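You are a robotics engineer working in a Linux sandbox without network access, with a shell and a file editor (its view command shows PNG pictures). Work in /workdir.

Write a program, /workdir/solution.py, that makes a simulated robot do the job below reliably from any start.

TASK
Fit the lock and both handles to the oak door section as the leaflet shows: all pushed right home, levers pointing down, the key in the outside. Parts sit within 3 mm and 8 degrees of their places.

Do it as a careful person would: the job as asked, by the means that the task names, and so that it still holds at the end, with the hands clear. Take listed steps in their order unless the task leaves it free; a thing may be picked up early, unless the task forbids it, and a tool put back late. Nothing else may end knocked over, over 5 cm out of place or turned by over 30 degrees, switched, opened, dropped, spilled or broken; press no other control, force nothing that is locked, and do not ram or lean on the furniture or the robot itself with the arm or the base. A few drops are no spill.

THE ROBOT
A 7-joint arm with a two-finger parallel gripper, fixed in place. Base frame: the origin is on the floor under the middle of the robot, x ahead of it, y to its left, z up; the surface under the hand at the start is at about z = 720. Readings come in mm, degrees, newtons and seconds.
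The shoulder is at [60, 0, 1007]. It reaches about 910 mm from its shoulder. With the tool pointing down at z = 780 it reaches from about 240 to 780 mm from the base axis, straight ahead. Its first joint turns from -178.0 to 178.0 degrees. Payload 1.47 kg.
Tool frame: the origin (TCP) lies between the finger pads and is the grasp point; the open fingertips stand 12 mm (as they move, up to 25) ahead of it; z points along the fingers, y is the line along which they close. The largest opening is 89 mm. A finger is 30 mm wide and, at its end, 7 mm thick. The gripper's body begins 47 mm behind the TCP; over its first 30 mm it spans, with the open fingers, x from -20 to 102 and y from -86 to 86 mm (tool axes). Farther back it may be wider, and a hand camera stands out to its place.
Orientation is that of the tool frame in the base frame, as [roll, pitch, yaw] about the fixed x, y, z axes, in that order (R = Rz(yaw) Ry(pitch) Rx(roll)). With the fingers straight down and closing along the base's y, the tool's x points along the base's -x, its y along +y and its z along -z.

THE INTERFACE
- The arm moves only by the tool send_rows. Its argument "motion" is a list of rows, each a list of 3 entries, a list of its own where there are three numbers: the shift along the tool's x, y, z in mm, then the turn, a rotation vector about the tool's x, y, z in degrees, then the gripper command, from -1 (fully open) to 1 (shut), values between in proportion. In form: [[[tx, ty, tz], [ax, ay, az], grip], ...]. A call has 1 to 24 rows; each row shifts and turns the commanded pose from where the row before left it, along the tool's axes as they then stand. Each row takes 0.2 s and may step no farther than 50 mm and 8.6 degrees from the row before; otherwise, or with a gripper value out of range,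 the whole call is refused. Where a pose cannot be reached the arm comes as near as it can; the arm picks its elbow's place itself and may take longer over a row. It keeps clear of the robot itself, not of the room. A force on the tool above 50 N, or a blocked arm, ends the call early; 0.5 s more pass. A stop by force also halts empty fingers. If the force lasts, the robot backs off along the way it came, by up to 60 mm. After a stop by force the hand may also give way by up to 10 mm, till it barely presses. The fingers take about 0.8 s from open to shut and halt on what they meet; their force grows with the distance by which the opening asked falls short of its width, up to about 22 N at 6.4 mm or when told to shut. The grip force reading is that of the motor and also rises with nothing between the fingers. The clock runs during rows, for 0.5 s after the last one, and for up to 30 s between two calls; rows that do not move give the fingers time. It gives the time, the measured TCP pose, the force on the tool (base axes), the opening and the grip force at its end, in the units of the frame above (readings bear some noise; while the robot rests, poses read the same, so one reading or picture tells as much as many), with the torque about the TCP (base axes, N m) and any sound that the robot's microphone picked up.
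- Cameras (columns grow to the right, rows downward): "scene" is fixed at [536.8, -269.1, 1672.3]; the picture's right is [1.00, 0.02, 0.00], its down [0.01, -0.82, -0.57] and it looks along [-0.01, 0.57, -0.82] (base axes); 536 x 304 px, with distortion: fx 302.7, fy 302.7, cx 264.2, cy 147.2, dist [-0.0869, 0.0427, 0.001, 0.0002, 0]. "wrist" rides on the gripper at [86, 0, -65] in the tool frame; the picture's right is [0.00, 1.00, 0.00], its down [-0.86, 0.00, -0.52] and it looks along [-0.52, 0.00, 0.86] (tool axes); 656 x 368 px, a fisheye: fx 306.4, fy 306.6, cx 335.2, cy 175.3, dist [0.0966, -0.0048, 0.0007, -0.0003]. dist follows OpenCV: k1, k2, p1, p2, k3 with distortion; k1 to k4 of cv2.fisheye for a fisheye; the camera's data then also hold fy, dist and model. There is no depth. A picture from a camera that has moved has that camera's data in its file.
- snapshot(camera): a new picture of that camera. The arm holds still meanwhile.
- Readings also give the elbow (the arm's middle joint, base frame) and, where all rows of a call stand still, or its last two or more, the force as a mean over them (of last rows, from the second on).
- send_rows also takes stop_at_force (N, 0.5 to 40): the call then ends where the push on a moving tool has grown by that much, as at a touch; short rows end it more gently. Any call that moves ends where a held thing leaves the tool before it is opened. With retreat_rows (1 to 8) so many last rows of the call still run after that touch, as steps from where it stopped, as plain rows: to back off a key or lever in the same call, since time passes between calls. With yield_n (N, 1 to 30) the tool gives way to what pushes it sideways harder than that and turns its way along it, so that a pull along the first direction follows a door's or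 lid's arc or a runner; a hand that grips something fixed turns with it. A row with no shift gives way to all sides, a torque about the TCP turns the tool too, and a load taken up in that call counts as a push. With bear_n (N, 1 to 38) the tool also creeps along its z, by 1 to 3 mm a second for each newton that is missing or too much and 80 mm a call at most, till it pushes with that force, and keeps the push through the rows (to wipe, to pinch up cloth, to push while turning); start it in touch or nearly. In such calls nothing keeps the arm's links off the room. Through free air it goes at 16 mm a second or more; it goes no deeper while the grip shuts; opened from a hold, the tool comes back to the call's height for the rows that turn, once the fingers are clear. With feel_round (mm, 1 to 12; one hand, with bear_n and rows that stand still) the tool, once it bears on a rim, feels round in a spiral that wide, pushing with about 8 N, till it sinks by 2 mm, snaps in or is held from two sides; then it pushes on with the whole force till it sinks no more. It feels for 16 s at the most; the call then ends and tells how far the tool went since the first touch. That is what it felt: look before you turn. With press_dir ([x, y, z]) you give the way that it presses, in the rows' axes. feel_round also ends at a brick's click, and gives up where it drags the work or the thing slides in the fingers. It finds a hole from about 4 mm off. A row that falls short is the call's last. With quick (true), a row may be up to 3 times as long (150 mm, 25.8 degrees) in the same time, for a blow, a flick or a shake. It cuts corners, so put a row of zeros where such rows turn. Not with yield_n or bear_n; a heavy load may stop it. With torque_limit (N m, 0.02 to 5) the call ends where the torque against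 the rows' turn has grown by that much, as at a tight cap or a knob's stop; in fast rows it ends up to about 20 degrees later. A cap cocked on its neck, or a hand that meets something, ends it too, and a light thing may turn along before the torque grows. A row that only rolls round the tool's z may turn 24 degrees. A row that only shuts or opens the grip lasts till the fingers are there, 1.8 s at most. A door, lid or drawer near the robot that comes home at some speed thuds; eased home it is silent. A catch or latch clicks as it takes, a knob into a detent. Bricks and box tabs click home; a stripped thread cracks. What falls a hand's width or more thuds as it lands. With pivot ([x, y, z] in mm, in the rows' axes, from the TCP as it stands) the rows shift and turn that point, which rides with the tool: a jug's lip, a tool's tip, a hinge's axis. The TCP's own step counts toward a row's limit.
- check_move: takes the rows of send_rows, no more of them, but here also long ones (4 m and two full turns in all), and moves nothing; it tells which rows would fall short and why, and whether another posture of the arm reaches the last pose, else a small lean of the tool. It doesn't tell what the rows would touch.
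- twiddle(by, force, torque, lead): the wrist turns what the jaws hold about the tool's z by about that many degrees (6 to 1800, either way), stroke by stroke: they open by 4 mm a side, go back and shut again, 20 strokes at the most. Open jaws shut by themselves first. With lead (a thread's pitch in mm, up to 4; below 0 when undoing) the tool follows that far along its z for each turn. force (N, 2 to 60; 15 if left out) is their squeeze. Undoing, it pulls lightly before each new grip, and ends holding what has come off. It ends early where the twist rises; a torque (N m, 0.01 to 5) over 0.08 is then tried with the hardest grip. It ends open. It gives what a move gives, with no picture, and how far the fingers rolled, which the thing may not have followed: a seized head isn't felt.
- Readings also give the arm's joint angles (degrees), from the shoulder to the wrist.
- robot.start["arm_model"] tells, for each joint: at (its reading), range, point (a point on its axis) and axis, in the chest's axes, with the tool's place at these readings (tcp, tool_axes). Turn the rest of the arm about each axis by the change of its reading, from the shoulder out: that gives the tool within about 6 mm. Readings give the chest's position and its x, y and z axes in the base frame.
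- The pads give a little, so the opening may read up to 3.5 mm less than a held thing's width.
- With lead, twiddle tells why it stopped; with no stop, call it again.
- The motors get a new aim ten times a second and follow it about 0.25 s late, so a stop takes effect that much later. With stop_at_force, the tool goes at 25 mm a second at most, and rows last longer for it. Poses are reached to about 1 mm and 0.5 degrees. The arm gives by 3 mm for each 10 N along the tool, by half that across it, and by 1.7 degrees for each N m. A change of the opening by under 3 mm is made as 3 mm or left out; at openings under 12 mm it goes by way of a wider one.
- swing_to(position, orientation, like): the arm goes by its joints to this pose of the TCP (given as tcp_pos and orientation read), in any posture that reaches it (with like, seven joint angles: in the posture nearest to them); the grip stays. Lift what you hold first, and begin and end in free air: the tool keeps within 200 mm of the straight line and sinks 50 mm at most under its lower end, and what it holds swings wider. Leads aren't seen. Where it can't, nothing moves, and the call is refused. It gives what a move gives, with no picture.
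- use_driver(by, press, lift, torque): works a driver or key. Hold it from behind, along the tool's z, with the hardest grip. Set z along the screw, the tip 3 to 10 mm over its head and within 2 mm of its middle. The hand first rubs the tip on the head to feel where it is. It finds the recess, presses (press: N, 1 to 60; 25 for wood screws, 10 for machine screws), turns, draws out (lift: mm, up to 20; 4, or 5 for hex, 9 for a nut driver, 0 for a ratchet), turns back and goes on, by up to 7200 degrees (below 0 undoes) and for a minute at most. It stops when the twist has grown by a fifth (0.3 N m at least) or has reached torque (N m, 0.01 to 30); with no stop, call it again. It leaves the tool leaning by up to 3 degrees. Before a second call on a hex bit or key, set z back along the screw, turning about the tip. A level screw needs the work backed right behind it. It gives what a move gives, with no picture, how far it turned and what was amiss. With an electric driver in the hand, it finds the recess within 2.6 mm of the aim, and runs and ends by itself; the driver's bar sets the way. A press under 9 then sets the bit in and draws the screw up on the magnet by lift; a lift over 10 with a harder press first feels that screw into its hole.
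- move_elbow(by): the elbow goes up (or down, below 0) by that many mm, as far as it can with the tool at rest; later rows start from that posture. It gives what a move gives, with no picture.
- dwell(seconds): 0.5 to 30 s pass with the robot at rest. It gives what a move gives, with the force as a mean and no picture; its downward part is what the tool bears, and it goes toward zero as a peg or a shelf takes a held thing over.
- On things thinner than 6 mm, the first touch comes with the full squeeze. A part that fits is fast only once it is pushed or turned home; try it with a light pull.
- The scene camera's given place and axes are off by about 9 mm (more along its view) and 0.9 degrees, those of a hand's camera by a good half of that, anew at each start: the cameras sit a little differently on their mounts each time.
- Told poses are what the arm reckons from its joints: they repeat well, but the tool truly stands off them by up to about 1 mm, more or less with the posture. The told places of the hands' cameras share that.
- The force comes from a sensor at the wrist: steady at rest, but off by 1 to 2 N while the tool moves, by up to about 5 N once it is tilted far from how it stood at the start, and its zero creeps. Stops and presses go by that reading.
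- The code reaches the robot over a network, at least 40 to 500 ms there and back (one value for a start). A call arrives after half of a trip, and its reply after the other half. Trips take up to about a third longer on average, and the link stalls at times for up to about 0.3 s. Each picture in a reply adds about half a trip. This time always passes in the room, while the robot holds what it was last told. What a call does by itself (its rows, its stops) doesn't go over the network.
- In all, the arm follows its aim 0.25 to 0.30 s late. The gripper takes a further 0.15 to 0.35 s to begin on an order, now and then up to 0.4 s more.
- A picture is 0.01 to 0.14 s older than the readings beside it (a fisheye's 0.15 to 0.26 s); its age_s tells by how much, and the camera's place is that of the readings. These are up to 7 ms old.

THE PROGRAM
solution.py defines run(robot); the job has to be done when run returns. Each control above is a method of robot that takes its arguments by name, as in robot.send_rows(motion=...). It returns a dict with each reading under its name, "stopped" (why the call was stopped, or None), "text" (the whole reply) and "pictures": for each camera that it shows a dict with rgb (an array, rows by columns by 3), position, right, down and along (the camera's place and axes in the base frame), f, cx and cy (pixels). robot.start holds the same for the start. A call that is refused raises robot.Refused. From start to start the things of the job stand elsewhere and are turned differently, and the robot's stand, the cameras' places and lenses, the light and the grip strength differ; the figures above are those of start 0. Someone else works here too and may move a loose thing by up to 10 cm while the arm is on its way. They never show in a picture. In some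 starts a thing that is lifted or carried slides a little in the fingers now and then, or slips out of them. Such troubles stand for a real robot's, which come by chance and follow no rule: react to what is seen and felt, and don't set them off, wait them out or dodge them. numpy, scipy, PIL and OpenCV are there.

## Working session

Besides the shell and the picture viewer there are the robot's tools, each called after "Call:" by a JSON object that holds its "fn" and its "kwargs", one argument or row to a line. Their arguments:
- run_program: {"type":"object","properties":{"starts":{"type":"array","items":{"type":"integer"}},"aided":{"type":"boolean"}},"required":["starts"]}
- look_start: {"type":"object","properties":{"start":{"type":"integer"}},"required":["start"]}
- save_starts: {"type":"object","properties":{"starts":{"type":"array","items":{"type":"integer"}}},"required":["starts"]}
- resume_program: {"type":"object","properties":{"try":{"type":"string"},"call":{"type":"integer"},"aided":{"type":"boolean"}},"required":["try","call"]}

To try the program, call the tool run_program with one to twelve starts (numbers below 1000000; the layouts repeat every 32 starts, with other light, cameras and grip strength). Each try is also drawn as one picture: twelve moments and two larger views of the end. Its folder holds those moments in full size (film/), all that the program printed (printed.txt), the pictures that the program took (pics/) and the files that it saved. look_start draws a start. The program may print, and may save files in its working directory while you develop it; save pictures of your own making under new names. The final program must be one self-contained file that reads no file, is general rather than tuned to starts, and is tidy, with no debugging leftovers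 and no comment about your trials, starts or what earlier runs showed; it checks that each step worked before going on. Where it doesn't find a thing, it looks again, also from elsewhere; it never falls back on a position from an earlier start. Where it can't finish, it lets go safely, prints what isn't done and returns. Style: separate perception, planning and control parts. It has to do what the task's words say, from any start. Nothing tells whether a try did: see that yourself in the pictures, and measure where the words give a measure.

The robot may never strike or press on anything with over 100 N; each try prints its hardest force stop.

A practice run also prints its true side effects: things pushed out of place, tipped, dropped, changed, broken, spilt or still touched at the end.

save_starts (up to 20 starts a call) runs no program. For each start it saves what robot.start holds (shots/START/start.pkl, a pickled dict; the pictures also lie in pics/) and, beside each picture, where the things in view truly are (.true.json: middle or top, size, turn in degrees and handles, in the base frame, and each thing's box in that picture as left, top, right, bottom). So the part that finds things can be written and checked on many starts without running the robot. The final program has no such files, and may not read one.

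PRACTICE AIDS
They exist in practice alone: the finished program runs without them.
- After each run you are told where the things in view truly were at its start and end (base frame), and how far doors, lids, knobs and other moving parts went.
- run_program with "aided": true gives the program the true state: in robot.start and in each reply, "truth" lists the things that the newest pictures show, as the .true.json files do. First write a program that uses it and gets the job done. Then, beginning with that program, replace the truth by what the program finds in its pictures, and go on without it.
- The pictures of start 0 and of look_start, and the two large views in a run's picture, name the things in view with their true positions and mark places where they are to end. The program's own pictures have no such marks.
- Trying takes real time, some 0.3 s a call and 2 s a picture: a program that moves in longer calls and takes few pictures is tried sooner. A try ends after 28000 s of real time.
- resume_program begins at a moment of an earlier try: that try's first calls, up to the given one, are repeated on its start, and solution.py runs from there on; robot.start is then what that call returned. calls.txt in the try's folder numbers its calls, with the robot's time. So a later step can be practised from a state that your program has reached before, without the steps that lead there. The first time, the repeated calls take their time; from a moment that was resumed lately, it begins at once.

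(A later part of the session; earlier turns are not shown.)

```bash
cd /workdir && sed -n 851,1300p solution.py
```

```text
def over_slab(base, points):
    """Whether the points lie well within the outline of the slab on which a board or the door stands."""
    return np.all(np.abs(apply(inv(base.T), points)[..., :2]) < base.shape.solids[0].corners.max(0)[:2] - 6, -1)


class Scene:
    """The door, the bench top, the things that have been found, and those that were where they no longer are."""

    def __init__(self):
        self.door, self.items, self.bench, self.walls = None, [], np.zeros((0, 3)), []
        self.rim, self.lost, self.refuted, self.fully_on = None, [], [], []

    def without(self, *items):
        return [item for item in self.items if item not in items]

    def of(self, *kinds):
        return [item for item in self.items if item.kind in kinds]

    @property
    def foot(self):
        """The door's frame, lowered to the bench."""
        return self.door.T @ shift(0, 0, -DOOR_HEIGHT)

    @property
    def height(self):
        return BENCH_HEIGHT if self.door is None else self.foot[2, 3]

    def fitted(self):
        return [item for item in self.items if item.home is not None]

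    def inland(self, points):
        """How far the points lie within the bench's rim."""
        return -(points[..., :2] @ self.rim[:, :2].T + self.rim[:, 2]).max(-1)

    def over_bench(self, item):
        return item.kind not in PARTS or self.inland(item.centre) > -item.shape.radius / 2

    def in_holder(self, part):
        return any(part.clearance(board, 0) < -2.5 for board in self.of(*BOARDS))

    def at_door(self, item):
        return item.clearance(self.door, 30) < 30

    def neighbours(self, part, gap):
        """The loose parts, out of their holders, that lie this near to the part; the nearest first."""
        loose = [other for other in self.without(part) if other.kind in PARTS and other.home is None and not self.in_holder(other)]
        return sorted((other for other in loose if part.clearance(other, gap) < gap), key=lambda other: part.clearance(other, gap))

    def lift_needed(self, part):
        """How far the part has to rise to be well clear of what it sits in."""
        least = 45 + max(0, self.height - apply(part.T, part.shape.outline)[:, 2].min())
        return next((rise for rise in (least, 75, 100) if all(Thing(part.shape, shift(0, 0, rise - 12) @ part.T).clearance(base, 0) > -2.5
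                                                              for base in self.of(DOOR, *BOARDS))), least)

    def free_spots(self, part, count):
        """Points of the bench, apart from each other, with the most room round them for the part."""
        points = self.bench[np.abs(np.linalg.norm(self.bench[:, :2], axis=1) - 550) < 190][::5]
        radius = np.linalg.norm(points[:, :2], axis=1)
        room = np.min([cdist(points[:, :2], apply(item.T, item.shape.outline[::3])[:, :2]).min(1) for item in self.without(part)], 0)
        bare = (cdist(points, self.bench) < part.shape.radius + 25).sum(1) * BENCH_CELL ** 2 / (np.pi * (part.shape.radius + 25) ** 2)
        worth = np.minimum(room, part.shape.radius + 70) + 200 * bare + 0.6 * np.minimum(self.inland(points), 140) - 0.25 * np.abs(radius - 520)
        spots = []
        for _ in range(count):
            spots.append(np.r_[points[np.argmax(worth), :2], self.height])
            worth[np.linalg.norm(points - spots[-1], axis=1) < 90] = -np.inf
        return spots

    def weigh(self, item, pictures, others, give=None):
        """Fit the item to the pictures that show it best, and note their support; give starts with the item's y, levelled."""
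        large = item.shape.radius > 150
        views = best_pictures(item.centre[None], pictures, others, 8 if large else 5)[0]
        if views:
            fit([item], views, others, give or ((20, 20, 6, 1, 1, 10) if large else (10, 10, 4, 8, 8, 12)),
                (12, 6, 3) if large else (8, 4, 2.5), frame(item.centre, item.T[:3, 1] + 1e-6 * X, Z))
        item.support = support(item, views, others) * min(1, 0.6 + 0.2 * len(views)) if views else 0.0
        return item

    def polish(self, item, pictures, others, give=None):
        """Weigh the item, and its look-alike poses too; it takes the best of them."""
        self.weigh(item, pictures, others, give)
        apart = [other for other in others if item.clearance(other, 0) > -4]
        for _ in range(3):
            least = 0 if self.sunk(item) else item.support + 0.01
            rivals = [self.weigh(Item(item.kind, item.T @ doubt), pictures, others, give) for doubt in item.kind.doubts]
            rival = best_of(rival for rival in rivals if rival.support > least and self.has_room(rival, apart))
            if rival is None:
                break
            item.T, item.support = rival.T, rival.support
        return item

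    def worth(self, item):
        """The item's support, less for each failed move, and for each time that a close look has shown no such thing there."""
        refutals = sum(other.kind is item.kind and np.linalg.norm(other.centre - item.centre) < 8 for other in self.refuted)
        return item.support - 0.12 * refutals - 0.05 * item.setbacks

    def seek(self, kind, spots, pictures, others, tumbled=False):
        """The best borne out thing of this kind near the spots that is clear of the others, or None."""
        for picture in pictures:
            picture.explain(others, self.of(DOOR, *BOARDS) if tumbled else ())
        poses = search(kind.shape, kind.tumbles if tumbled else kind.rests, spots, pictures, others, 40 * tumbled)
        guesses, found = filter(self.over_bench, (Item(kind, T) for T in poses)), []
        for _ in range(4 if kind in PARTS else 1):
            batch = [self.weigh(item, pictures, others) for item in itertools.islice(guesses, 24)]
            found = sorted(found + [item for item in batch if self.has_room(item, others)], key=self.worth, reverse=True)
            if found and self.worth(found[0]) > SURE + 0.05:
                break
        found = [self.polish(item, pictures, others) for item in found[:4] if self.worth(item) > self.worth(found[0]) - 0.1]
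        return max((item for item in found if self.has_room(item, others)), key=self.worth, default=None)

    def seek_part(self, kind, pictures, centre, radius, others, tumbled):
        """The best borne out part of this kind round the centre: at rest on the level, or else, if asked, in any attitude."""
        found = self.seek(kind, self.resting_spots(centre, radius), pictures, others)
        if tumbled and (found is None or self.worth(found) < PLAIN):
            rival = self.seek(kind, self.odd_spots(centre, radius, others), pictures, others, True)
            if rival is not None and self.worth(rival) > max(SURE, 0 if found is None else self.worth(found) + 0.05):
                return rival
        return found

    def settle(self, part):
        """Put a loose part that is seen to all but touch the bench, or the slab of a board or of the door, right onto it."""
        lowest = apply(part.T, part.shape.outline)[:, 2].min()
        slabs = [apply(base.T, base.shape.solids[0].corners)[:, 2].max() for base in self.of(DOOR, *BOARDS) if over_slab(base, part.centre)]
        for top in (self.height, *slabs) if part.home is None and not self.in_holder(part) else ():
            if -5 < lowest - top < 2:
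                part.T = shift(0, 0, top - lowest) @ part.T
                break

    def sunk(self, item):
        """Whether it is a part that would reach into the bench, or into the slab of a board or of the door."""
        if item.kind not in PARTS:
            return False
        points = apply(item.T, item.shape.outline)
        points = points[(np.linalg.norm(points - item.centre, axis=1) < 45) & (self.inland(points) > 0)]
        over = [over_slab(base, points) for base in self.of(DOOR, *BOARDS)]
        return np.any(points[:, 2] < self.height + BOARD_THICKNESS * np.any(over, 0) - 5)

    def has_room(self, item, others):
        cores = apply(item.T, item.shape.spheres[:, :3])
        return not self.sunk(item) and all(item.clearance(other, 0) > -6 and (other.kind is not item.kind or other.distance(cores, 0) > -2)
                                           for other in others)

    def find_door(self, spots, pictures):
        door = self.seek(DOOR, spots, pictures, [])
        if door is not None and door.support > 0.25:
            self.door, self.items = door, [door]
        return self.door is not None

    def calibrate(self, pictures):
        """Fix the door's pose and the camera's place on the hand together."""
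        for _ in range(2):
            self.polish(self.door, pictures, [])
            fit([self.door], pictures, [], (10, 10, 10, 1, 1, 5), (10, 6, 4, 2.5, 2), mount_give=(6, 6, 6, 1, 1, 1))
        self.door.support = support(self.door, pictures)

    def map_bench(self, pictures):
        """Find the points round the door where the pictures show bare bench top."""
        steps = np.arange(-700, 701, BENCH_CELL)
        local = np.array([(a, b, 0) for a, b in itertools.product(steps, steps)])
        points = apply(self.foot, local)
        tones = np.array([np.where(picture.visible(points, self.items)[:, None],
                                   picture.sample(picture.project(points)[None])[0], np.nan) for picture in pictures])
        hues = np.dstack([np.log(tones[..., :1] + 15) / 15, tones[..., 1:] / (tones[..., :1] + 15)])
        usual = np.nanmedian(hues[:, self.door.shape.solids[0].distance(local - DOOR_HEIGHT * Z) < 60], (0, 1))
        votes = (np.abs(hues - usual).max(2) < 0.06).sum(0)
        bare = (votes > 0.6 * np.isfinite(tones[..., 0]).sum(0)).reshape(len(steps), -1).astype(np.uint8)
        bare = cv2.morphologyEx(bare, cv2.MORPH_OPEN, np.ones((3, 3)))
        patches = cv2.connectedComponents(cv2.dilate(bare, np.ones((5, 5))))[1] * bare
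        self.bench = np.unique(np.r_[self.bench, points[patches.ravel() == np.bincount(patches[patches > 0]).argmax()]], axis=0)
        self.put_up_walls()

    def put_up_walls(self):
        """Note the bench's rim, and bar the room beside it, which hasn't been looked at."""
        self.rim, local = ConvexHull(self.bench[:, :2]).equations, apply(inv(self.foot), self.bench)
        self.walls = [Thing(Shape().box(local[:, 0].min() + 100, 600, y, y + side * 60, 0, 600, edges=False), self.foot)
                      for side, y in ((-1, local[:, 1].min() - 80), (1, local[:, 1].max() + 80))]

    def resting_spots(self, centre, radius):
        """Spots round the centre, on the bench and on the boards, near which a part could lie."""
        spots = spots_round(np.r_[centre[:2], self.foot[2, 3]], radius)
        spots = spots[np.linalg.norm(spots[:, :2], axis=1) < REACH]
        on_bench = np.array([np.any(np.abs(self.bench - spot).max(1) < CELL) for spot in spots])
        on_board = np.array([any(board.distance(spot[None], CELL) < CELL / 2 for board in self.of(DOOR, *BOARDS)) for spot in spots])
        return np.r_[spots[on_bench], spots[on_board] + BOARD_THICKNESS * Z]

    def odd_spots(self, centre, radius, others):
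        """Spots round the centre near which a part could lean on one of the others, or lie on top of it."""
        beside = [spot for spot in self.resting_spots(centre, radius) if any(other.distance(spot[None] + 5 * Z, 70) < 70 for other in others)]
        tops = np.concatenate([apply(thing.T, thing.shape.ledges) for thing in self.of(DOOR, *BOARDS)])
        near = np.linalg.norm((tops - centre)[:, :2], axis=1) < radius
        return np.r_[np.reshape(beside, (-1, 3)), tops[near & (tops[:, 2] > self.height + 14)]]

    def to_beat(self, kind):
        """The worth of the least borne out among as many things of this kind as there should be; zero if there are too few."""
        worths = sorted((max(self.worth(item), 0.1) if item.home is None else 1.0 for item in self.of(kind)), reverse=True)
        return [*worths, 0, 0][max(1, len(kind.homes)) - 1]

    def lacks(self, kind):
        return self.to_beat(kind) == 0

    def unfitted(self, kind):
        """How many homes of this kind are still empty."""
        return len(kind.homes) - sum(item.kind is kind for item in self.fitted())

    def missing(self):
        return [kind for kind in BOARDS + LEAFLETS + PARTS if self.to_beat(kind) < GONE]

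    def keep(self, item, least=SURE):
        if item is not None and self.worth(item) > least:
            self.items.append(item)
        return item in self.items

    def forget(self, item):
        self.items.remove(item)
        self.lost.append(item)

    def find_missing(self, pictures, centre, radius, tumbled=False):
        """Search these pictures for boards, leaflets, parts in their holders, loose parts, and better rivals to doubtful ones."""
        spots = spots_round(np.r_[centre[:2], self.height], radius + 100)
        for kinds, least in ((BOARDS, SURE), (LEAFLETS, PLAIN)):
            while self.keep(best_of(filter(None, (self.seek(kind, spots, pictures, self.items) for kind in filter(self.lacks, kinds)))), least):
                pass
        if not len(self.bench):
            self.map_bench(pictures)
        for board, kind in ((board, kind) for board in self.of(*BOARDS) for kind in board.kind.holders if self.to_beat(kind) < PLAIN):
            self.find_in_holder(board, kind, pictures, self.to_beat(kind))
        for kind in PARTS:
            while self.lacks(kind) and self.keep(self.seek_part(kind, pictures, centre, radius, self.items, tumbled), WEAK):
                pass
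        for kind in PARTS:
            while 0 < (bar := self.to_beat(kind)) < PLAIN and self.keep(
                    self.seek_part(kind, pictures, centre, radius, self.items, tumbled and bar < GONE), max(SURE, bar + 0.02)):
                pass

    def find_in_holder(self, board, kind, pictures, least):
        """Whether the pictures show a part in the board's holder for this kind that wasn't known to be there."""
        held = [self.weigh(Item(kind, board.T @ T), pictures, self.items, SEATED) for T in board.kind.holders[kind]]
        best = self.polish(best_of(held), pictures, self.items, SEATED)
        return self.has_room(best, self.without(board)) and self.keep(best, max(SURE, least))

    def find_hanging(self, part, pictures):
        """See whether a part that was lost on its way into the door has stayed in it; the lock may have stuck aslant."""
        found = []
        if part.home is not None and self.lacks(part.kind):
            self.gauge(part, pictures)
            part.support = support(part, pictures, self.items)
            found.append(part)
        for tilt, rise in itertools.product((-36, -24, -12, 12, 24, 36), (0, 15, 30)) if part.kind is LOCK and self.lacks(LOCK) else ():
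            stuck = Item(LOCK, self.door.T @ shift(0, 0, rise + 1.4 * abs(tilt) - 37) @ turn(Y, tilt) @ shift(0, 0, 37))
            fit([stuck], pictures, self.items, (8, 1, 8, 1, 6, 1), (16, 8, 4, 2.5), stuck.T)
            stuck.support = support(stuck, pictures, self.items) - 0.05
            found.append(stuck)
        self.keep(best_of(found), SURE if part.kind.through else PLAIN - 0.05)

    def reconsider(self, part, pictures):
        """Give a part that is in doubt a pose that the pictures bear out clearly better; whether it is of its kind at all."""
        others = self.without(part)
        if part.setbacks or part.support < SURE + 0.05:
            rival = self.seek_part(part.kind, pictures, part.centre, CELL, others, True)
            if rival is not None and rival.support > part.support + 0.06:
                part.T, part.support = rival.T, rival.support
        if part.kind in LOOK_ALIKES:
            kind, step = LOOK_ALIKES[part.kind]
            pegged = self.pegs_up(part, pictures)
            rival = pegged or self.polish(Item(kind, part.T @ step), pictures, others)
            if rival.kind is part.kind:
                part.T = rival.T
            elif (pegged or rival.support > part.support + 0.06) and self.unfitted(kind):
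                self.items = [*others, rival]
        self.settle(part)
        return part in self.items

    def pegs_up(self, disc, pictures):
        """The rose that a lying disc has to be if the pictures show pegs on its upper face; else None."""
        others, middle = self.without(disc), disc.T @ shift(0, -4.9 * (disc.kind is ROSE), 0)
        faces = [middle @ turn(Z, 180 * (middle[2, 1] < 0)) @ shift(0, 4.9, 0) @ turn(Y, roll) for roll in range(0, 180, 6)]
        supports = [edge_support(Thing(PEGS, T), pictures, others) for T in faces] if abs(middle[2, 1]) > 0.6 else [0]
        if max(supports) < FAINT:
            return None
        return self.weigh(Item(ROSE, faces[np.argmax(supports)]), pictures, others, (0.5, 0.5, 0.5, 1, 1, 4))

    def shows(self, item, pictures, share):
        """In how many of the pictures this share of the item is in view."""
        points, count = apply(item.T, item.shape.points), 0
        for picture in pictures:
            front = points[~item.hides(picture.eye, points)]
            near = np.linalg.norm(item.centre - picture.eye) < 550
            count += near and picture.visible(front, self.without(item)).mean() > share
        return count

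    def refit(self, item, pictures):
        """Fit a loose thing anew; a part is taken to rest level unless the pictures clearly say otherwise."""
        kind, others = item.kind, self.without(item)
        if kind not in PARTS:
            return self.polish(item, pictures, others, (4, 4, 1.5, 0.3, 0.3, 2))
        free = self.polish(Item(kind, item.T), pictures, others, (4, 4, 3, 6, 6, 6))
        flat = best_of(self.polish(Item(kind, T), pictures, others, (4, 4, 1, 6 if kind.wheel and abs(T[2, 1]) < 0.1 else 0.1, 0.1, 6))
                       for T in kind.levelled(item.T) + kind.levelled(free.T))
        best = flat if flat is not None and flat.support > free.support - 0.05 else free
        item.T, item.support = best.T, best.support
        self.settle(item)
        return item

    def review(self, pictures, centre, radius):
        """Fit the loose things near the centre to new pictures, and forget those that are gone."""
        for item in self.of(*BOARDS, *LEAFLETS) + self.of(*PARTS):
            near = item.home is None and item.distance(centre[None], radius) < radius
            views = best_pictures(item.centre[None], pictures, self.without(item), 8)[0] if near else []
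            before = Item(item.kind, item.T)
            if self.shows(item, views, 0.6 if item.kind in PARTS else 0.4) >= 2 and self.refit(item, views).support < GONE:
                self.forget(item)
                self.refuted.append(before)

    def confirm(self, part, picture):
        """Fit a part that is about to be taken to a close picture; whether it is still there."""
        seen = Item(part.kind, part.T)
        fit([seen], [picture], self.without(part), (0.7, 0.7, 0.3, 0.2, 0.2, 0.4), (8, 4, 2.5))
        there = edge_support(seen, [picture], self.without(part)) > FAINT
        part.T = seen.T if there else part.T
        return there

    def register(self, picture, base):
        """Correct the picture's tool pose by the door or a board in it, and return that pose."""
        if base is not None:
            items = [base, *self.fitted()] if base is self.door else [base]
            body = [Thing(item.shape, item.T) for item in items]
            give = (0.8, 0.8, 0.8, 0.12, 0.12, 0.12) if base is self.door else (1.5, 1.5, 0.8, 0.15, 0.15, 0.4)
            fit(body, [picture], self.without(*items), give, (6, 3, 2), shift(picture.tool[:3, 3]))
            picture.move_to(base.T @ inv(body[0].T) @ picture.tool)
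        return picture.tool

    def homes(self, kind):
        """The kind's homes in the door's frame. A spindle that bears just one lever tips within its play."""
        levers, hub = [item.home for item in self.fitted() if item.kind is LEVER], SPINDLE.homes[0]
        tilt = SPINDLE_PLAY * (levers.count(0) - levers.count(1)) * (kind in (SPINDLE, LEVER))
        return [hub @ turn(X, tilt) @ inv(hub) @ home for home in kind.homes]

    def home_of(self, part):
        return self.door.T @ self.homes(part.kind)[part.home]

    def target(self, part, site, picture):
        """The part's pose at the site, moved sideways along with what it goes on or into, as the picture shows that."""
        for anchor in self.of(part.kind.anchor) if site.home is not None else ():
            end = anchor.shape.outline[:, 1].max() * -np.sign(site.way @ anchor.T[:3, 1]) * Y
            seen, sideways = Thing(anchor.shape, anchor.T), self.door.T[:3, 0]
            give = (0.2, 0.5, 0.1, 1.0, 0.1, 1.0) if anchor.kind is SPINDLE else (0.3, 0.5, 0.1, 0.1, 0.1, 0.1)
            fit([seen], [picture], self.without(anchor), give, (4, 2), anchor.T)
            offset = apply(seen.T, end) - apply(self.home_of(anchor), end)
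            return shift((offset @ sideways) * sideways + (part.kind is KEY) * (offset @ site.way) * site.way) @ site.T
        return site.T

    def place(self, part, site, short):
        """Note that the part stands so far short of the site. Once all of a kind are fitted, any more were seen amiss."""
        if part.kind is LEVER:
            self.fully_on = [item for item in self.fitted() if item.kind is LEVER and self.shortfall(item) < MOST_SLACK]
        part.home = site.home
        part.T = shift(-short * site.way) @ (site.T if site.home is None else self.home_of(part))
        if not self.unfitted(part.kind):
            self.items = [item for item in self.items if item.kind is not part.kind or item.home is not None]

    def sides_of(self, way):
        """The door's sides, -1 outside and 1 inside, that show a part which went in this way."""
        return (1,) if way @ self.door.T[:3, 1] < -0.5 else (-1,)

    def way_home(self, part):
        """The direction from a part in the door towards its home."""
        axis = self.home_of(part)[:3, :3] @ part.kind.entry
        return -axis if part.kind.through and (self.home_of(part) - part.T)[:3, 3] @ axis < 0 else axis

    def shortfall(self, part):
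        return (self.home_of(part) - part.T)[:3, 3] @ self.way_home(part)

    def slack(self, part):
        """How far from home the part is best left: two levers that move as one with the spindle share a small gap."""
        shares = [self.shortfall(lever) / 2 for lever in self.fitted() if lever.kind is part.kind is LEVER]
        return sum(shares) if len(shares) == 2 and 0.6 < sum(shares) < MOST_SLACK else 0.0

    def gauge(self, part, pictures):
        """See how far a part in the door stands from its home."""
        home, others, entry = self.home_of(part), self.without(part), part.kind.entry
        rivals = [Item(part.kind, part.T)] + [Item(part.kind, home @ shift(length * entry)) for length in GAUGE_LENGTHS]
        swing = (2, 1.5, 1) if part.kind is LEVER else (0.3, 0.3, 0.3)
        for rival in rivals:
            fit([rival], pictures, others, np.r_[0.3 + 2.5 * np.abs(entry), swing], (6, 3, 2), rival.T)
            rival.support = edge_support(rival, pictures, others) + 0.02 * (rival is rivals[0])
        best = best_of(rivals)
        part.T, part.support = home @ shift((apply(inv(home), best.T[:3, 3]) @ entry) * entry), best.support

    def inspect(self, pictures):
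        """Gauge the parts in the door that the pictures show, and forget those that have come off; those that aren't home."""
        for picture in pictures:
            self.register(picture, self.door)
        gauged = []
        for part in self.fitted():
            if self.shows(part, pictures, 0.04 if part.kind.through else 0.15):
                self.gauge(part, pictures)
                if part.support < FAINT and part.kind not in (LOCK, CYLINDER, SPINDLE) and self.shows(part, pictures, 0.3):
                    self.forget(part)
                else:
                    gauged.append(part)
        return [part for part in gauged if self.shortfall(part) > max(HOME_TOLERANCE, self.slack(part) + 0.6)]


class Load:
    """A part between the pads. Its pose in the tool frame follows from where it lay and from the pictures since.

    A touch is the tool's pose when a point of the part met the door's top. After a long slide its pose is in doubt.
    """

    def __init__(self, part, grip, tool):
        self.part, self.contact, self.exact = part, grip.contact, grip.exact
        self.held = self.guess = grip.contact.seated(inv(tool) @ part.T)
        self.views, self.touches, self.supports, self.in_doubt = [], [], [], False

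    def fitted(self, T, slip, views, give, reaches):
        line = T[:3, :3] @ self.contact.line
        about = frame(apply(T, self.contact.point), line, np.cross(line, Y))
        item = Item(self.part.kind, about @ twist((slip[0], 0, slip[1], 0, slip[2], 0)) @ inv(about) @ T)
        fit([item], views, [], give, reaches, about)
        item.support = edge_support(item, views[-1:])
        return item

    def see(self, view):
        """Take in a new picture, given in the tool frame."""
        earlier, roll = self.views[-3:], 0.1 if self.contact.flat or self.part.kind is ROSE else 1.0
        seen = self.fitted(self.guess, SLIPS[0], [*earlier, view], (0.5, 0.2, 0.3, roll, 0.3, 0.2), (5, 3, 2))
        self.views = [*earlier, view]
        if earlier:
            slid = best_of(self.fitted(seen.T, slip, [view], (3, 0.2, 3, 4 * roll, 6, 0.2), (12, 6, 3, 2)) for slip in SLIPS)
            gain, loss = slid.support - seen.support, edge_support(seen, earlier) - edge_support(slid, earlier)
            if gain >= 0.04 and gain + loss >= 0.16:
                slide = gap_between(*(item.T @ shift(self.contact.point) for item in (seen, slid)))
                self.in_doubt |= bool(np.any(np.greater(slide, LONGEST_SLIDE)))
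                seen, self.guess, self.views, self.touches = slid, slid.T, [view], []
        self.held = seen.T
        self.supports.append(seen.support)
        self.in_doubt |= seen.support < 0.48 * np.mean(self.supports[:2])


# =============================================================================
# Planning: the arm's postures
# =============================================================================

WRIST_LENGTH = 247.0                # from the wrist's centre to the TCP


class Kinematics:
    """The arm's joint chain, worked for many postures at once."""

    def __init__(self, start):
```

```bash
cd /workdir && sed -n 1301,1760p solution.py
```

```text
        model, chest = start["arm_model"], np.array(start["chest position"], float)
        self.zero = np.array(model["at"], float)
        self.low, self.high = np.array(model["range"], float).T
        self.points = chest + np.array(model["point"], float)
        self.axes = unit(model["axis"])
        self.crosses = np.array([np.cross(np.eye(3), axis) for axis in self.axes])
        axes = np.array(model["tool_axes"], float)
        self.tool = frame(chest + np.array(model["tcp"], float), axes[0], axes[2])
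        self.shoulder = self.points[0]

    def forward(self, q):
        """Tool poses, and each joint's point and axis, for postures q (n x 7)."""
        angles = np.radians(np.atleast_2d(q) - self.zero).T[..., None, None]
        steps = np.tile(np.eye(4), (*angles.shape[:2], 1, 1))
        steps[..., :3, :3] += np.sin(angles) * self.crosses[:, None] + (1 - np.cos(angles)) * (self.crosses @ self.crosses)[:, None]
        steps[..., :3, 3] = self.points[:, None] - np.einsum("jnab,jb->jna", steps[..., :3, :3], self.points)
        chain = np.array(list(itertools.accumulate(steps, np.matmul)))
        points, axes = (np.einsum("jnab,jb->nja", chain[..., :3, :3], vectors) for vectors in (self.points, self.axes))
        return chain[-1] @ self.tool, points + chain[..., :3, 3].swapaxes(0, 1), axes

    def seed(self, T):
        """Elbow-up postures that face the poses T."""
        wrist = T[:, :3, 3] - WRIST_LENGTH * T[:, :3, 2] - self.shoulder
        q = np.tile([0.0, 20, 0, 75, 0, 75, 0], (len(T), 1))
        q[:, 0] = np.degrees(np.arctan2(wrist[:, 1], wrist[:, 0]))
        base = self.forward(q)[0]
        swing = Rotation.from_matrix(base[:, :3, :3].transpose(0, 2, 1) @ T[:, :3, :3]).as_quat()
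        q[:, 6] = np.clip(wrap(2 * np.degrees(np.arctan2(swing[:, 2], swing[:, 3]))), -165, 165)
        return q

    def inverse(self, T, q=None, tuck=0.3, rounds=40):
        """Postures near q for the poses T, and whether each pose is reached; tuck tells how firmly the elbow is drawn up."""
        T = np.asarray(T).reshape(-1, 4, 4)
        q = self.seed(T) if q is None else np.array(np.broadcast_to(q, (len(T), 7)))
        for _ in range(rounds):
            now, points, axes = self.forward(q)
            miss = np.c_[(T[:, :3, 3] - now[:, :3, 3]) / 300,
                         Rotation.from_matrix(T[:, :3, :3] @ now[:, :3, :3].transpose(0, 2, 1)).as_rotvec()]
            if np.abs(miss).max() < 2e-4 and np.abs(q[:, 2] * tuck).max() < 0.3:
                break
            J = np.concatenate([np.cross(axes, now[:, None, :3, 3] - points) / 300, axes], 2).transpose(0, 2, 1)
            pull = np.zeros_like(q)
            pull[:, 2] = -np.radians(q[:, 2]) * tuck
            rest = miss - (J @ pull[:, :, None])[:, :, 0]
            step = pull + (J.transpose(0, 2, 1) @ np.linalg.solve(J @ J.transpose(0, 2, 1) + 4e-4 * np.eye(6),
                                                                 rest[:, :, None]))[:, :, 0]
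            step *= np.minimum(1, 0.35 / np.abs(step).max(1, keepdims=True).clip(1e-9))
            q = np.clip(q + np.degrees(step), self.low + 3, self.high - 3)
        return q, (np.linalg.norm(miss[:, :3], axis=1) < 0.004) & (np.linalg.norm(miss[:, 3:], axis=1) < 0.005)


# =============================================================================
# Planning: ways to hold each kind of part, and how it goes into the door
# =============================================================================

PAD_HALF = 15.0
ODD = 3.0                           # the cost of grips that are meant for parts in odd places
FEELS = [(0, 0, 0), (0.7, 0, 0), (-0.7, 0, 0), (0, 0.7, 0), (0, -0.7, 0), (0, 0, 2), (0, 0, -2),
         (1.4, 0, 0), (-1.4, 0, 0), (1.0, 1.0, 0), (-1.0, -1.0, 0), (1.0, -1.0, 0), (-1.0, 1.0, 0)]     # sideways, upwards, roll
GROPES = [(0, 0, 0), (1.6, 0, 0), (-1.6, 0, 0), (3.3, 0, 0), (-3.3, 0, 0),
          (0.9, 1.6, 0), (-0.9, -1.6, 0), (-0.9, 1.6, 0), (0.9, -1.6, 0)]                               # likewise, for a holder


class Contact:
    """Where the pads touch a part: along a line on either side of a point, on flat or on round faces."""

    def __init__(self, point, closing, line, length, width, flat):
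        self.point, self.closing, self.line = np.array(point, float), closing, line
        self.length, self.width, self.flat = length, width, flat

    def grips(self, approach, leans, offsets, depths, cost=0.0, exact=True):
        """Grips whose pads cover enough of the line: turned about the closing axis, moved sideways, and more or less deep."""
        spots = np.linspace(-0.5, 0.5, 21)[:, None] * self.length * self.line
        spots = spots + np.array([-1, 1])[:, None, None] * (0 if self.flat else 2.5) * np.cross(self.closing, self.line)
        for lean, offset, depth in itertools.product(leans, offsets, depths):
            ahead = apply(turn(self.closing, lean), approach)
            side = unit(np.cross(self.closing, ahead))
            covered = np.all((np.abs(spots @ side - offset) < PAD_HALF - 0.5) & (spots @ ahead < depth - 0.3), 0)
            cover = covered.mean() * self.length / min(self.length, 24)
            place = self.point + offset * side - (fingertip(self.width) - depth) * ahead
            for sign in (1, -1) if cover > 0.55 else ():
                yield Grip(self, frame(place, sign * side, ahead), cost + 2 * max(0, 1 - cover) + max(0, 7 - depth) / 15, exact)

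    def corner_grips(self, approach, leans, dip, cost=0.0, exact=True):
        """Leaning grips for a part that lies flat: the pads' lowest corner goes no deeper than dip."""
        for lean in leans:
            ahead = apply(turn(self.closing, lean), approach)
            side = unit(np.cross(self.closing, ahead))
            corner = dip * approach + np.sign(lean) * np.cross(self.closing, approach) * -1.2
            place = self.point + corner - np.sign(side @ approach) * PAD_HALF * side - fingertip(self.width) * ahead
            for sign in (1, -1):
                yield Grip(self, frame(place, sign * side, ahead), cost + abs(lean) / 60, exact)

    def seated(self, held):
        """The part's pose in the tool frame once the pads have centred and squared it."""
        axis = held[:3, :3] @ (self.closing if self.flat else self.line)
        square = np.sign(axis[1]) * Y if self.flat else unit(axis * (1, 0, 1))
        point, swing = apply(held, self.point), np.cross(axis, square)
        return shift(point * (1, 0, 1)) @ turn(unit(swing), np.degrees(np.linalg.norm(swing))) @ shift(-point) @ held


class Grip:
    """The tool's pose in a part's frame. Only exact grips serve to fit the part; the others just move it."""

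    def __init__(self, contact, tool, cost=0.0, exact=True):
        self.contact, self.tool, self.cost, self.exact, self.width = contact, tool, cost, exact, contact.width


def lock_grips():
    for x in (0, -15, 12):
        yield from Contact((x, 0, -1.2), Y, X, 60, 22, True).grips(-Z, range(-45, 46, 15), [0], [8], abs(x) / 30)
        for skew in (-35, -28, -21, -14, -7, 7, 14, 21, 28, 35):
            closing, approach = apply(turn(X, skew), [Y, -Z])
            yield from Contact((x, 0, -1.2), closing, X, 60, 22, False).grips(approach, range(-30, 31, 15), [0], [max(8, abs(skew) / 3.7)],
                                                                              abs(x) / 30 + abs(skew) / 8, False)
        for approach in (Y, -Y):
            yield from Contact((x, 0, -37), Z, X, 60, 74, True).grips(approach, range(-24, 25, 12), [0], (0.5, 2, 4), abs(x) / 30, False)
    for x in (-50, 0, 50):
        yield from Contact((x, 0, -55), Y, X, 40, 13, True).grips(Z, range(-90, 91, 30), [0], [8], ODD, False)
        yield from Contact((1.5 * x, 0, -1.2), Y, X, 36, 22, True).grips(-Z, range(-90, 91, 30), [0], [8], ODD, False)
        for approach in (Y, -Y):
            yield from Contact((x, 0, -37), Z, X, 40, 74, True).grips(approach, range(-90, 91, 30), [0], (2, 4), ODD, False)


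def cylinder_grips():
    for side, end, roll in itertools.product((-1, 1), (-1, 1), (0, -8, 8)):
        closing, approach = apply(turn(Y, roll), [X, side * Z])
        contact = Contact((-8.2, end * 22.8, 0), closing, Y, 20, 32.8, False)
        yield from contact.grips(approach, range(-30, 31, 10), (-7, -4.5, 0, 4.5, 7), (3, 4.5, 6), abs(roll) / 8)
        yield from contact.grips(approach, (-90, -65, -45, 45, 65, 90), [0], [4], ODD, False)
    for y in (-20, 0, 20):
        yield from Contact((0, y, 0), Z, Y, 24, 16.5, False).grips(X, range(0, 360, 30), [0], [5], ODD, False)
    yield from Contact((-8, 0, 0), Y, X, 30, 65.6, True).grips(Z, range(0, 360, 30), [0], [3], ODD, False)


def spindle_grips():
    for roll in (0, 90, 180, 270):
        closing, approach = apply(turn(Y, roll), [X, -Z])
        yield from Contact((0, 0, 0), closing, Y, 60, 7.8, True).grips(approach, range(-33, 34, 11), [0], (2.5, 7))
        for y in (-42, -22, 22, 42):
            yield from Contact((0, y, 0), closing, Y, 24, 7.8, True).grips(approach, range(-90, 91, 18), [0], (2.5, 5), ODD, False)


def disc_grips(middle):
    """The rim has facets; held on their corners, a disc may turn."""
    for roll in np.arange(0, 360, FACET / 2):
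        closing, approach = apply(turn(Y, roll), [X, -Z])
        contact, on_facets = Contact((0, middle, 0), closing, Y, 9.7, 49.4, False), roll % FACET == 0
        yield from contact.grips(approach, range(-60, 61, 15), (-11.5, -9, 0, 9, 11.5), (4, 7), 0.5 * (not on_facets), on_facets)
        for face in (Y, -Y):
            yield from contact.grips(face, [0], [0], [3.6], exact=False)
            yield from contact.corner_grips(face, (-36, -30, -24, -15, 15, 24, 30, 36), 3.6, 1 - 0.5 * on_facets, on_facets)
        yield from Contact(middle * Y - 17 * approach, Y, closing, 20, 9.7, True).grips(approach, (-30, 0, 30), [0], [4], ODD, False)


def lever_grips():
    for y in (-40, -36, -44):
        yield from Contact((0, y, 0), X, Y, 36, 18.6, True).grips(-Z, range(-30, 31, 10), [0], (20, 12), abs(y + 40) / 20)
    for z, face, roll in itertools.product((-40, -32, -50, -62), (0, 180), (0, -8, 8, -16, 16, -28, 28)):
        closing, approach = apply(turn(Z, face + roll), [Y, -X])
        contact, cost = Contact((0, -46.6, z), closing, Z, 60, 18.2, False), abs(z + 40) / 20 + abs(roll) / 40
        yield from contact.grips(approach, [0], [0], (6, 4), cost, False)
        for dip in (7.6, 6.2):
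            yield from contact.corner_grips(approach, (-45, -38, -31, -24, -15, 15), dip, cost + (7.6 - dip) / 3, False)
    for roll in range(0, 360, 20):
        closing, approach = apply(turn(Z, roll), [Y, -X])
        for z in (-30, -65, -100):
            yield from Contact((0, -46.6, z), closing, Z, 28, 18.2, False).grips(approach, range(-90, 91, 30), [0], [5], ODD, False)
        closing, approach = apply(turn(Y, roll), [X, -Z])
        yield from Contact((0, -16, 0), closing, Y, 30, 18.6, False).grips(approach, range(-90, 91, 30), [0], [5], ODD, False)


def key_grips():
    for approach in (Z, -Z):
        yield from Contact((0, -13.5, 0), X, Y, 16, 24.8, True).grips(approach, range(-30, 31, 10), (-5, 5), (2.5, 7))
        yield from Contact((0, -0.7, 0), Y, X, 8, 52.2, True).grips(approach, (-20, 0, 20), (-9, 0, 9), [2.5], ODD, False)
    for closing, approach, width in ((X, Z, 24.8), (Z, X, 7.8)):
        contact = Contact((0, -13.5, 0), closing, Y, 16, width, True)
        yield from contact.grips(approach, range(0, 360, 20), (-12, 0, 12), (2.5, 5), ODD, False)


class Fitting:
    """How a kind of part is put into the door.

    It first meets something when depth short of home. It is let go from least_short to most_short from home, and
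    pushed on, with the fingers open by straddle, at its back. Its leading end lies front ahead of its
    origin and reaches down by sole; if that end is a pair of pegs, they stand so far to either side.
    """

    def __init__(self, grips, depth, shorts, back, front=0.0, sole=0.0, straddle=0, pegs=0.0):
        self.grips, self.depth, (self.least_short, self.most_short), self.back = list(grips), depth, shorts, np.array(back, float)
        self.front, self.sole, self.straddle, self.pegs = front, sole, straddle, pegs


FITTINGS = {LOCK: Fitting(lock_grips(), 74, (10, 34), (12, 0, 0)),
            CYLINDER: Fitting(cylinder_grips(), 55, (0, 16), (-8, -33, 0), 33, 8.5),
            SPINDLE: Fitting(spindle_grips(), 77, (20, 44), (0, -55, 0), 55, 4),
            PLATE: Fitting(disc_grips(0), 11, (0, 3), (0, -5, 0), 5, 25, 41),
            ROSE: Fitting(disc_grips(-4.9), 33, (0, 4), (0, -10, 0), 12.5, 2.75, 24, 19.2),
            LEVER: Fitting(lever_grips(), 23, (0, 3), (0, -58.3, 0), 0, 9.5),
            KEY: Fitting(key_grips(), 25.4, (9, 11), (0, -26.9, 0), 25.4, 1)}
STEPS = (LOCK,), (CYLINDER, SPINDLE), (PLATE, ROSE), (LEVER,), (KEY,)      # the leaflet's order


# =============================================================================
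# Planning: free paths, views, and how to move a part
# =============================================================================

ARM_RADIUS = 58.0
APPROACH = 60.0                     # length of the straight way to and from a grip
LEAST_GAP = 0.9
LONGEST_SWING = 50.0                # degrees, of any joint but the last
REGRIP_COST = 3.0
KEY_STAGE = 6.0                     # the cylinder may go along by so much and still bear its plate
OVERHANG = 6.0                      # of a part's leading end, when it is to touch the door's top


def raised(T, offset):
    """The pose moved by this offset in the base frame."""
    return shift(offset) @ T


def steepness(poses):
    """The angles between the tool's z and straight down."""
    return np.degrees(np.arccos(np.clip(-poses[..., 2, 2], -1, 1)))


def in_steps(A, B, length, angle):
    """Poses from A, left out, to B in even steps that are no larger than these."""
    count = max(1, int(np.ceil(np.max(np.divide(gap_between(A, B), (length, angle))))))
    return [blend(A, B, k / count) for k in range(1, count + 1)]


def runs_to_ends(poses):
    """For each pose of a path, how far it is along the path from the start and from the end."""
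    run = np.cumsum([0] + [np.dot(gap_between(A, B), (1, 1.5)) for A, B in zip(poses, poses[1:])])
    return run, run[-1] - run


def refined(poses, least):
    """The path in steps that shrink to this length towards its ends."""
    room = np.minimum(*runs_to_ends(poses))
    steps = least + 0.3 * np.minimum(room[:-1], room[1:])
    return poses[:1] + [T for A, B, step in zip(poses, poses[1:], steps) for T in in_steps(A, B, step, step / 1.5)]


def nudged(T, way, sideways, upwards, roll):
    """The pose moved across the way, and rolled about it."""
    about = frame(T[:3, 3], Z if abs(way[2]) < 0.7 else T[:3, 1], way)
    return about @ twist((upwards, sideways, 0, 0, 0, roll)) @ inv(about) @ T


class Leg:
    """A piece of a way: tool poses to follow and, if the arm may swing there instead, the posture at its end."""

    def __init__(self, poses, posture=None):
        self.poses, self.posture = poses, posture


class Site:
    """A place for a part on a base, if any, reached straight along way; it meets something from depth short of it on."""

    def __init__(self, local, base=None, way=-Z, depth=0.0, cost=0.0, home=None):
        self.local, self.base, self.way, self.depth, self.cost, self.home = local, base, way, depth, cost, home

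    @property
    def T(self):
        return self.local if self.base is None else self.base.T @ self.local

    @property
    def sideways(self):
        return abs(self.way[2]) < 0.7


class Stance:
    """The tool's pose where it takes or leaves a part, and the way by which the open hand comes or goes.

    A part that is taken comes free by the shift lift; one that is left is still short of its site by short.
    """

    def __init__(self, tool, away, opening, cost):
        self.tool, self.away, self.opening, self.cost, self.lift, self.short = tool, away, opening, cost, None, 0.0


class Move:
    """A part taken with a grip and left at a site, or just anywhere if that is None."""

    def __init__(self, grip, take, site, leave, cost):
        self.grip, self.take, self.site, self.leave, self.cost = grip, take, site, leave, cost


class Planner:
    """Finds ways for the arm among the things of the scene."""

    def __init__(self, kinematics, mount, scene):
        self.kinematics, self.mount, self.scene = kinematics, mount, scene
        column = Shape().prism(arc((0, 0), 80, count=13)[:-1], -270, 80).prism(arc((0, 0), 175, count=13)[:-1], -400, -264)
        self.body = Thing(column, shift(kinematics.shoulder))

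    def obstacles(self, *left_out):
        """All things but these, and the room where a part that was lost up at the door may have stayed."""
        ghosts = [item for item in self.scene.lost if self.scene.at_door(item) and item.centre[2] > self.scene.height + 100]
        return [*self.scene.without(*left_out), *self.scene.walls, *ghosts]

    def postures(self, poses, near=None):
        """Postures for the poses, and whether the arm takes them with ease."""
        q, reached = self.kinematics.inverse(np.array(poses), near)
        return q, reached & (q[:, 1] > -32) & (np.abs(q[:, 2]) < 60) & (q[:, 5] > 12) & (np.abs(q[:, 6]) < 170)

    def gap(self, tool, opening, obstacles, limit, load=None):
        """The least gap, up to limit, from the obstacles and the bench to the hand and its load."""
        hand = Thing(hand_shape(round(opening)), tool)
        for thing in [hand] if load is None else [hand, Thing(load[0], tool @ load[1])]:
            limit = min(limit, apply(thing.T, thing.shape.outline)[:, 2].min() - self.scene.height)
            for obstacle in (*obstacles, self.body):
                limit = thing.clearance(obstacle, limit) if limit > -1 else limit
        return limit

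    def arm_gap(self, q, obstacles, limit):
        """The least gap, up to limit, from the obstacles and the bench to the forearm in these postures."""
        joints = self.kinematics.forward(q)[1].swapaxes(0, 1)
        axis = np.r_[np.linspace(joints[3], joints[5], 9), np.linspace(joints[5], joints[6], 3)].reshape(-1, 3)
        gaps = [obstacle.distance(axis, ARM_RADIUS + limit + 1) for obstacle in obstacles]
        return min(limit, min([axis[:, 2].min() - self.scene.height, *gaps]) - ARM_RADIUS)

    def arm_is_free(self, poses, obstacles):
        q, reached = self.postures(poses)
        return reached.all() and self.arm_gap(q, obstacles, 0) >= 0

    # ---- paths ----

    def route(self, start, posture, goal, opening, obstacles, load=None):
        """Legs that lead freely from start, in this posture, to the goal; None if there are none."""
        def room(poses):
            q, reached = self.kinematics.inverse(np.array(poses))
            return [self.arm_gap(q[k], obstacles, self.gap(T, opening, obstacles, 30, load)) if reached[k] else -9 for k, T in enumerate(poses)]

        end, reached = self.postures([goal])
        ways = itertools.tee(self.ways_up(start, goal, room)) if reached[0] else ()
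        for caution, (rise, descent) in ((caution, pair) for caution, pairs in zip((1, 0.25), ways) for pair in pairs):
            tops, descent = np.array([rise[-1], descent[-1]]), descent[::-1]
            (first, last), reached = self.kinematics.inverse(tops, np.r_[[posture], end], tuck=(0, 0.3))
            if (reached[0] or gap_between(start, tops[0])[0] < 1) and (self.postures(tops[1:])[1][0] if caution == 1 else reached[1]):
                sweep = np.linspace(first, last, int(np.abs(last - first).max() / 4) + 2)
                poses = [*rise, *self.kinematics.forward(sweep)[0][1:-1], *descent]
                if self.is_free(poses, sweep, opening, obstacles, load, caution):
                    if load is None and len(sweep) > 5:
                        return self.legs(rise, sweep, descent, 10 * caution ** 0.5)
                    return [Leg(refined(poses, 10 * caution ** 0.5)[1:])]
        return None

    def legs(self, rise, sweep, descent, step):
        """A way up, across and down as legs; the sweep is cut into swings so short that they hardly bulge."""
        across = [*self.kinematics.forward(sweep)[0][:-1], descent[0]]
        pieces = np.array_split(np.arange(1, len(sweep)), int(np.abs(sweep[-1] - sweep[0])[:6].max() / LONGEST_SWING) + 1)
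        up, down = ([Leg(refined(poses, step)[1:])] if gap_between(poses[0], poses[-1])[0] > 1 else [] for poses in (rise, descent))
        return [*up, *(Leg([across[k] for k in piece], sweep[piece[-1]]) for piece in pieces), *down]

    def ways_up(self, start, goal, room):
        """Yield pairs of ways up from the start and the goal: straight, nearer to the robot, and to where there is most room.

        They lean evenly over their whole rise, or, the last ones, step aside early.
        """
        def inward(T, pull):
            outward = (T[:3, 3] - self.kinematics.shoulder) * (1, 1, 0)
            return -np.clip(np.linalg.norm(outward) - 420, 0, pull) * unit(outward)

        def roomiest(T, early):
            shares = np.array([0.05, 0.1, 0.2, 0.35, 0.5, 0.7])
            return max((0 * Z, *(70 * level(angle) for angle in range(0, 360, 45))), key=lambda lean: min(
                room([raised(T, min(1, (10 if early else 1) * share) * lean + 200 * share * Z) for share in shares]) - 25 * shares))

        def way_up(T, lean, early, height):
            rise = max(0, height - T[2, 3])
            corners = [T, *[raised(T, lean + min(20, rise) * Z)][:early], raised(T, lean + rise * Z)]
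            return [T, *(P for A, B in zip(corners, corners[1:]) for P in in_steps(A, B, 25, 6))]

        for pull, early in ((0, False), (70, False), (160, False), (None, False), (None, True)):
            leans = [roomiest(T, early) if pull is None else inward(T, pull) for T in (start, goal)]
            for height in self.scene.height + np.array([0, 130, 200, 270, 340, 420])[int(gap_between(start, goal)[0] > 100):]:
                yield [way_up(T, lean, early, height) for T, lean in zip((start, goal), leans)]

    def is_free(self, poses, sweep, opening, obstacles, load, caution):
        """Whether a path keeps clear of everything, the more so the farther it is from its ends."""
        q, reached = self.kinematics.inverse(np.array(poses))
        reached[0] = True
        if self.arm_gap(np.r_[q[reached], sweep], obstacles, 4) < self.arm_gap(np.r_[q[[0, -1]], sweep[:1]], obstacles, 6) - 2:
            return False
        poses = refined(poses, 4)
        needs = np.clip(0.15 * caution * np.minimum(*runs_to_ends(poses)) - 1, -0.5, 20 * caution ** 0.5)
        order = np.argsort(np.arange(len(poses)) * 0.618 % 1)
        return all(self.gap(poses[k], opening, obstacles, needs[k], load) >= needs[k] for k in order)

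    # ---- views ----

    def viewpoint(self, target, side, slant, distance):
        """The tool's pose from which the camera sees the target just clear of the fingers.

        The camera stands towards the heading side from the target, slant degrees off the vertical.
        """
        sight = self.mount.T[:3, :3] @ apply(turn(X, 8), Z)
        T = frame((0, 0, 0), level(side), -Z) @ turn(Y, np.degrees(np.arctan2(-sight[0], sight[2])) - slant)
        return raised(T, target - apply(T, self.mount.T[:3, 3] + distance * sight))

    def views(self, target, options, least_gap=25):
        """Of the options (side, slant, distance), in their order, the tool poses that are reached and free."""
        poses, obstacles = [self.viewpoint(target, *option) for option in options], self.obstacles()
        for T, q, reached in zip(poses, *self.postures(poses)):
            if reached and self.arm_gap(q, obstacles, self.gap(T, FULL_OPENING, obstacles, least_gap)) >= least_gap:
                yield T

    def one_view_each(self, wishes):
        """For each (target, side, slant, distance) the view asked for, or one much like it."""
        changes = sorted(itertools.product((0, -20, 20), (0, -9, 9, -18, 18)), key=lambda change: np.abs(change) @ (1, 2.1))
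        for target, side, slant, distance in wishes:
            yield from itertools.islice(self.views(target, [(side + a, slant + b, distance + 1.5 * abs(b)) for a, b in changes]), 1)

    def door_searches(self):
        """Rounds of views from high over the bench, each with the spots at which the door may stand."""
        base = self.kinematics.shoulder * (1, 1, 0) + BENCH_HEIGHT * Z
        spots = spots_round(base, 700)
        for sides in ((55, 25, -5), (-35, 10, 40, 80), (110, -65)):
            yield self.one_view_each((base + 500 * level(side), side, 2, 500) for side in sides), spots[cdist(spots, [base])[:, 0] > 300]

    def bench_views(self, round_number):
        """Three rows of views along the bench, the last one of what stands behind the door; they differ from round to round."""
        ahead, stagger = heading(self.scene.foot[:3, 0]), (0, 50, -50)[round_number % 3]
        rows = [(-70, y, 0, 14, 405) for y in (-340, -120, 120, 340)] + [(150, y, 0, -14, 405) for y in (340, 120, -120, -340)]
        rows += [(300, y, 120, -28, 400) for y in (-220, 150) if round_number == 0]
        return self.one_view_each((apply(self.scene.foot, (x - abs(stagger), y + stagger, z)), ahead - stagger / 2, slant, distance)
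                                  for x, y, z, slant, distance in rows)

    def door_views(self, sides):
        """Two close views of each of these sides of the door."""
        ahead = heading(self.scene.door.T[:3, 0])
        return self.one_view_each((apply(self.scene.door.T, (x, 30 * side, -50)), ahead + side * swing, slant, distance)
                                  for side in sides for x, swing, slant, distance in ((-10, 115, 32, 235), (10, 62, 50, 215)))

    def wide_views(self, centre):
        ahead = heading(centre - self.kinematics.shoulder)
        return self.one_view_each((centre, ahead + swing, slant, 390) for swing, slant in ((-70, 18), (0, -10), (70, 18)))

    def views_round(self, item, count):
        """Tool poses for close looks at the item from different sides."""
        options = itertools.product(range(0, 360, 30), (-25, -5, 15, 35), (200, 270))
        points, others = apply(item.T, item.shape.points), self.scene.without(item)
        poses = list(self.views(item.centre, list(options), 35))
        eyes = np.array([apply(T, self.mount.T[:3, 3]) for T in poses]).reshape(-1, 3)
        shown = np.array([1 - np.any([other.hides(eye, points) for other in others], 0).mean() for eye in eyes])
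        worth, chosen = 3 * shown - np.linalg.norm(eyes - item.centre, axis=1) / 200 - steepness(np.reshape(poses, (-1, 4, 4))) / 100, []
        for _ in range(min(count, len(poses))):
            spread = cdist(unit(eyes - item.centre), unit(eyes[chosen] - item.centre)).min(1, initial=0.9)
            chosen.append(np.argmax(worth + 2 * spread))
        return sorted((poses[k] for k in chosen), key=lambda T: wrap(heading(T[:, 0]) - heading(item.centre)))

    # ---- moving parts ----

    def stance(self, tool, part, width, openings, obstacles):
        """The best way for the open hand to or from a part that it holds with the tool at this pose."""
        def room(T, opening, limit):
```

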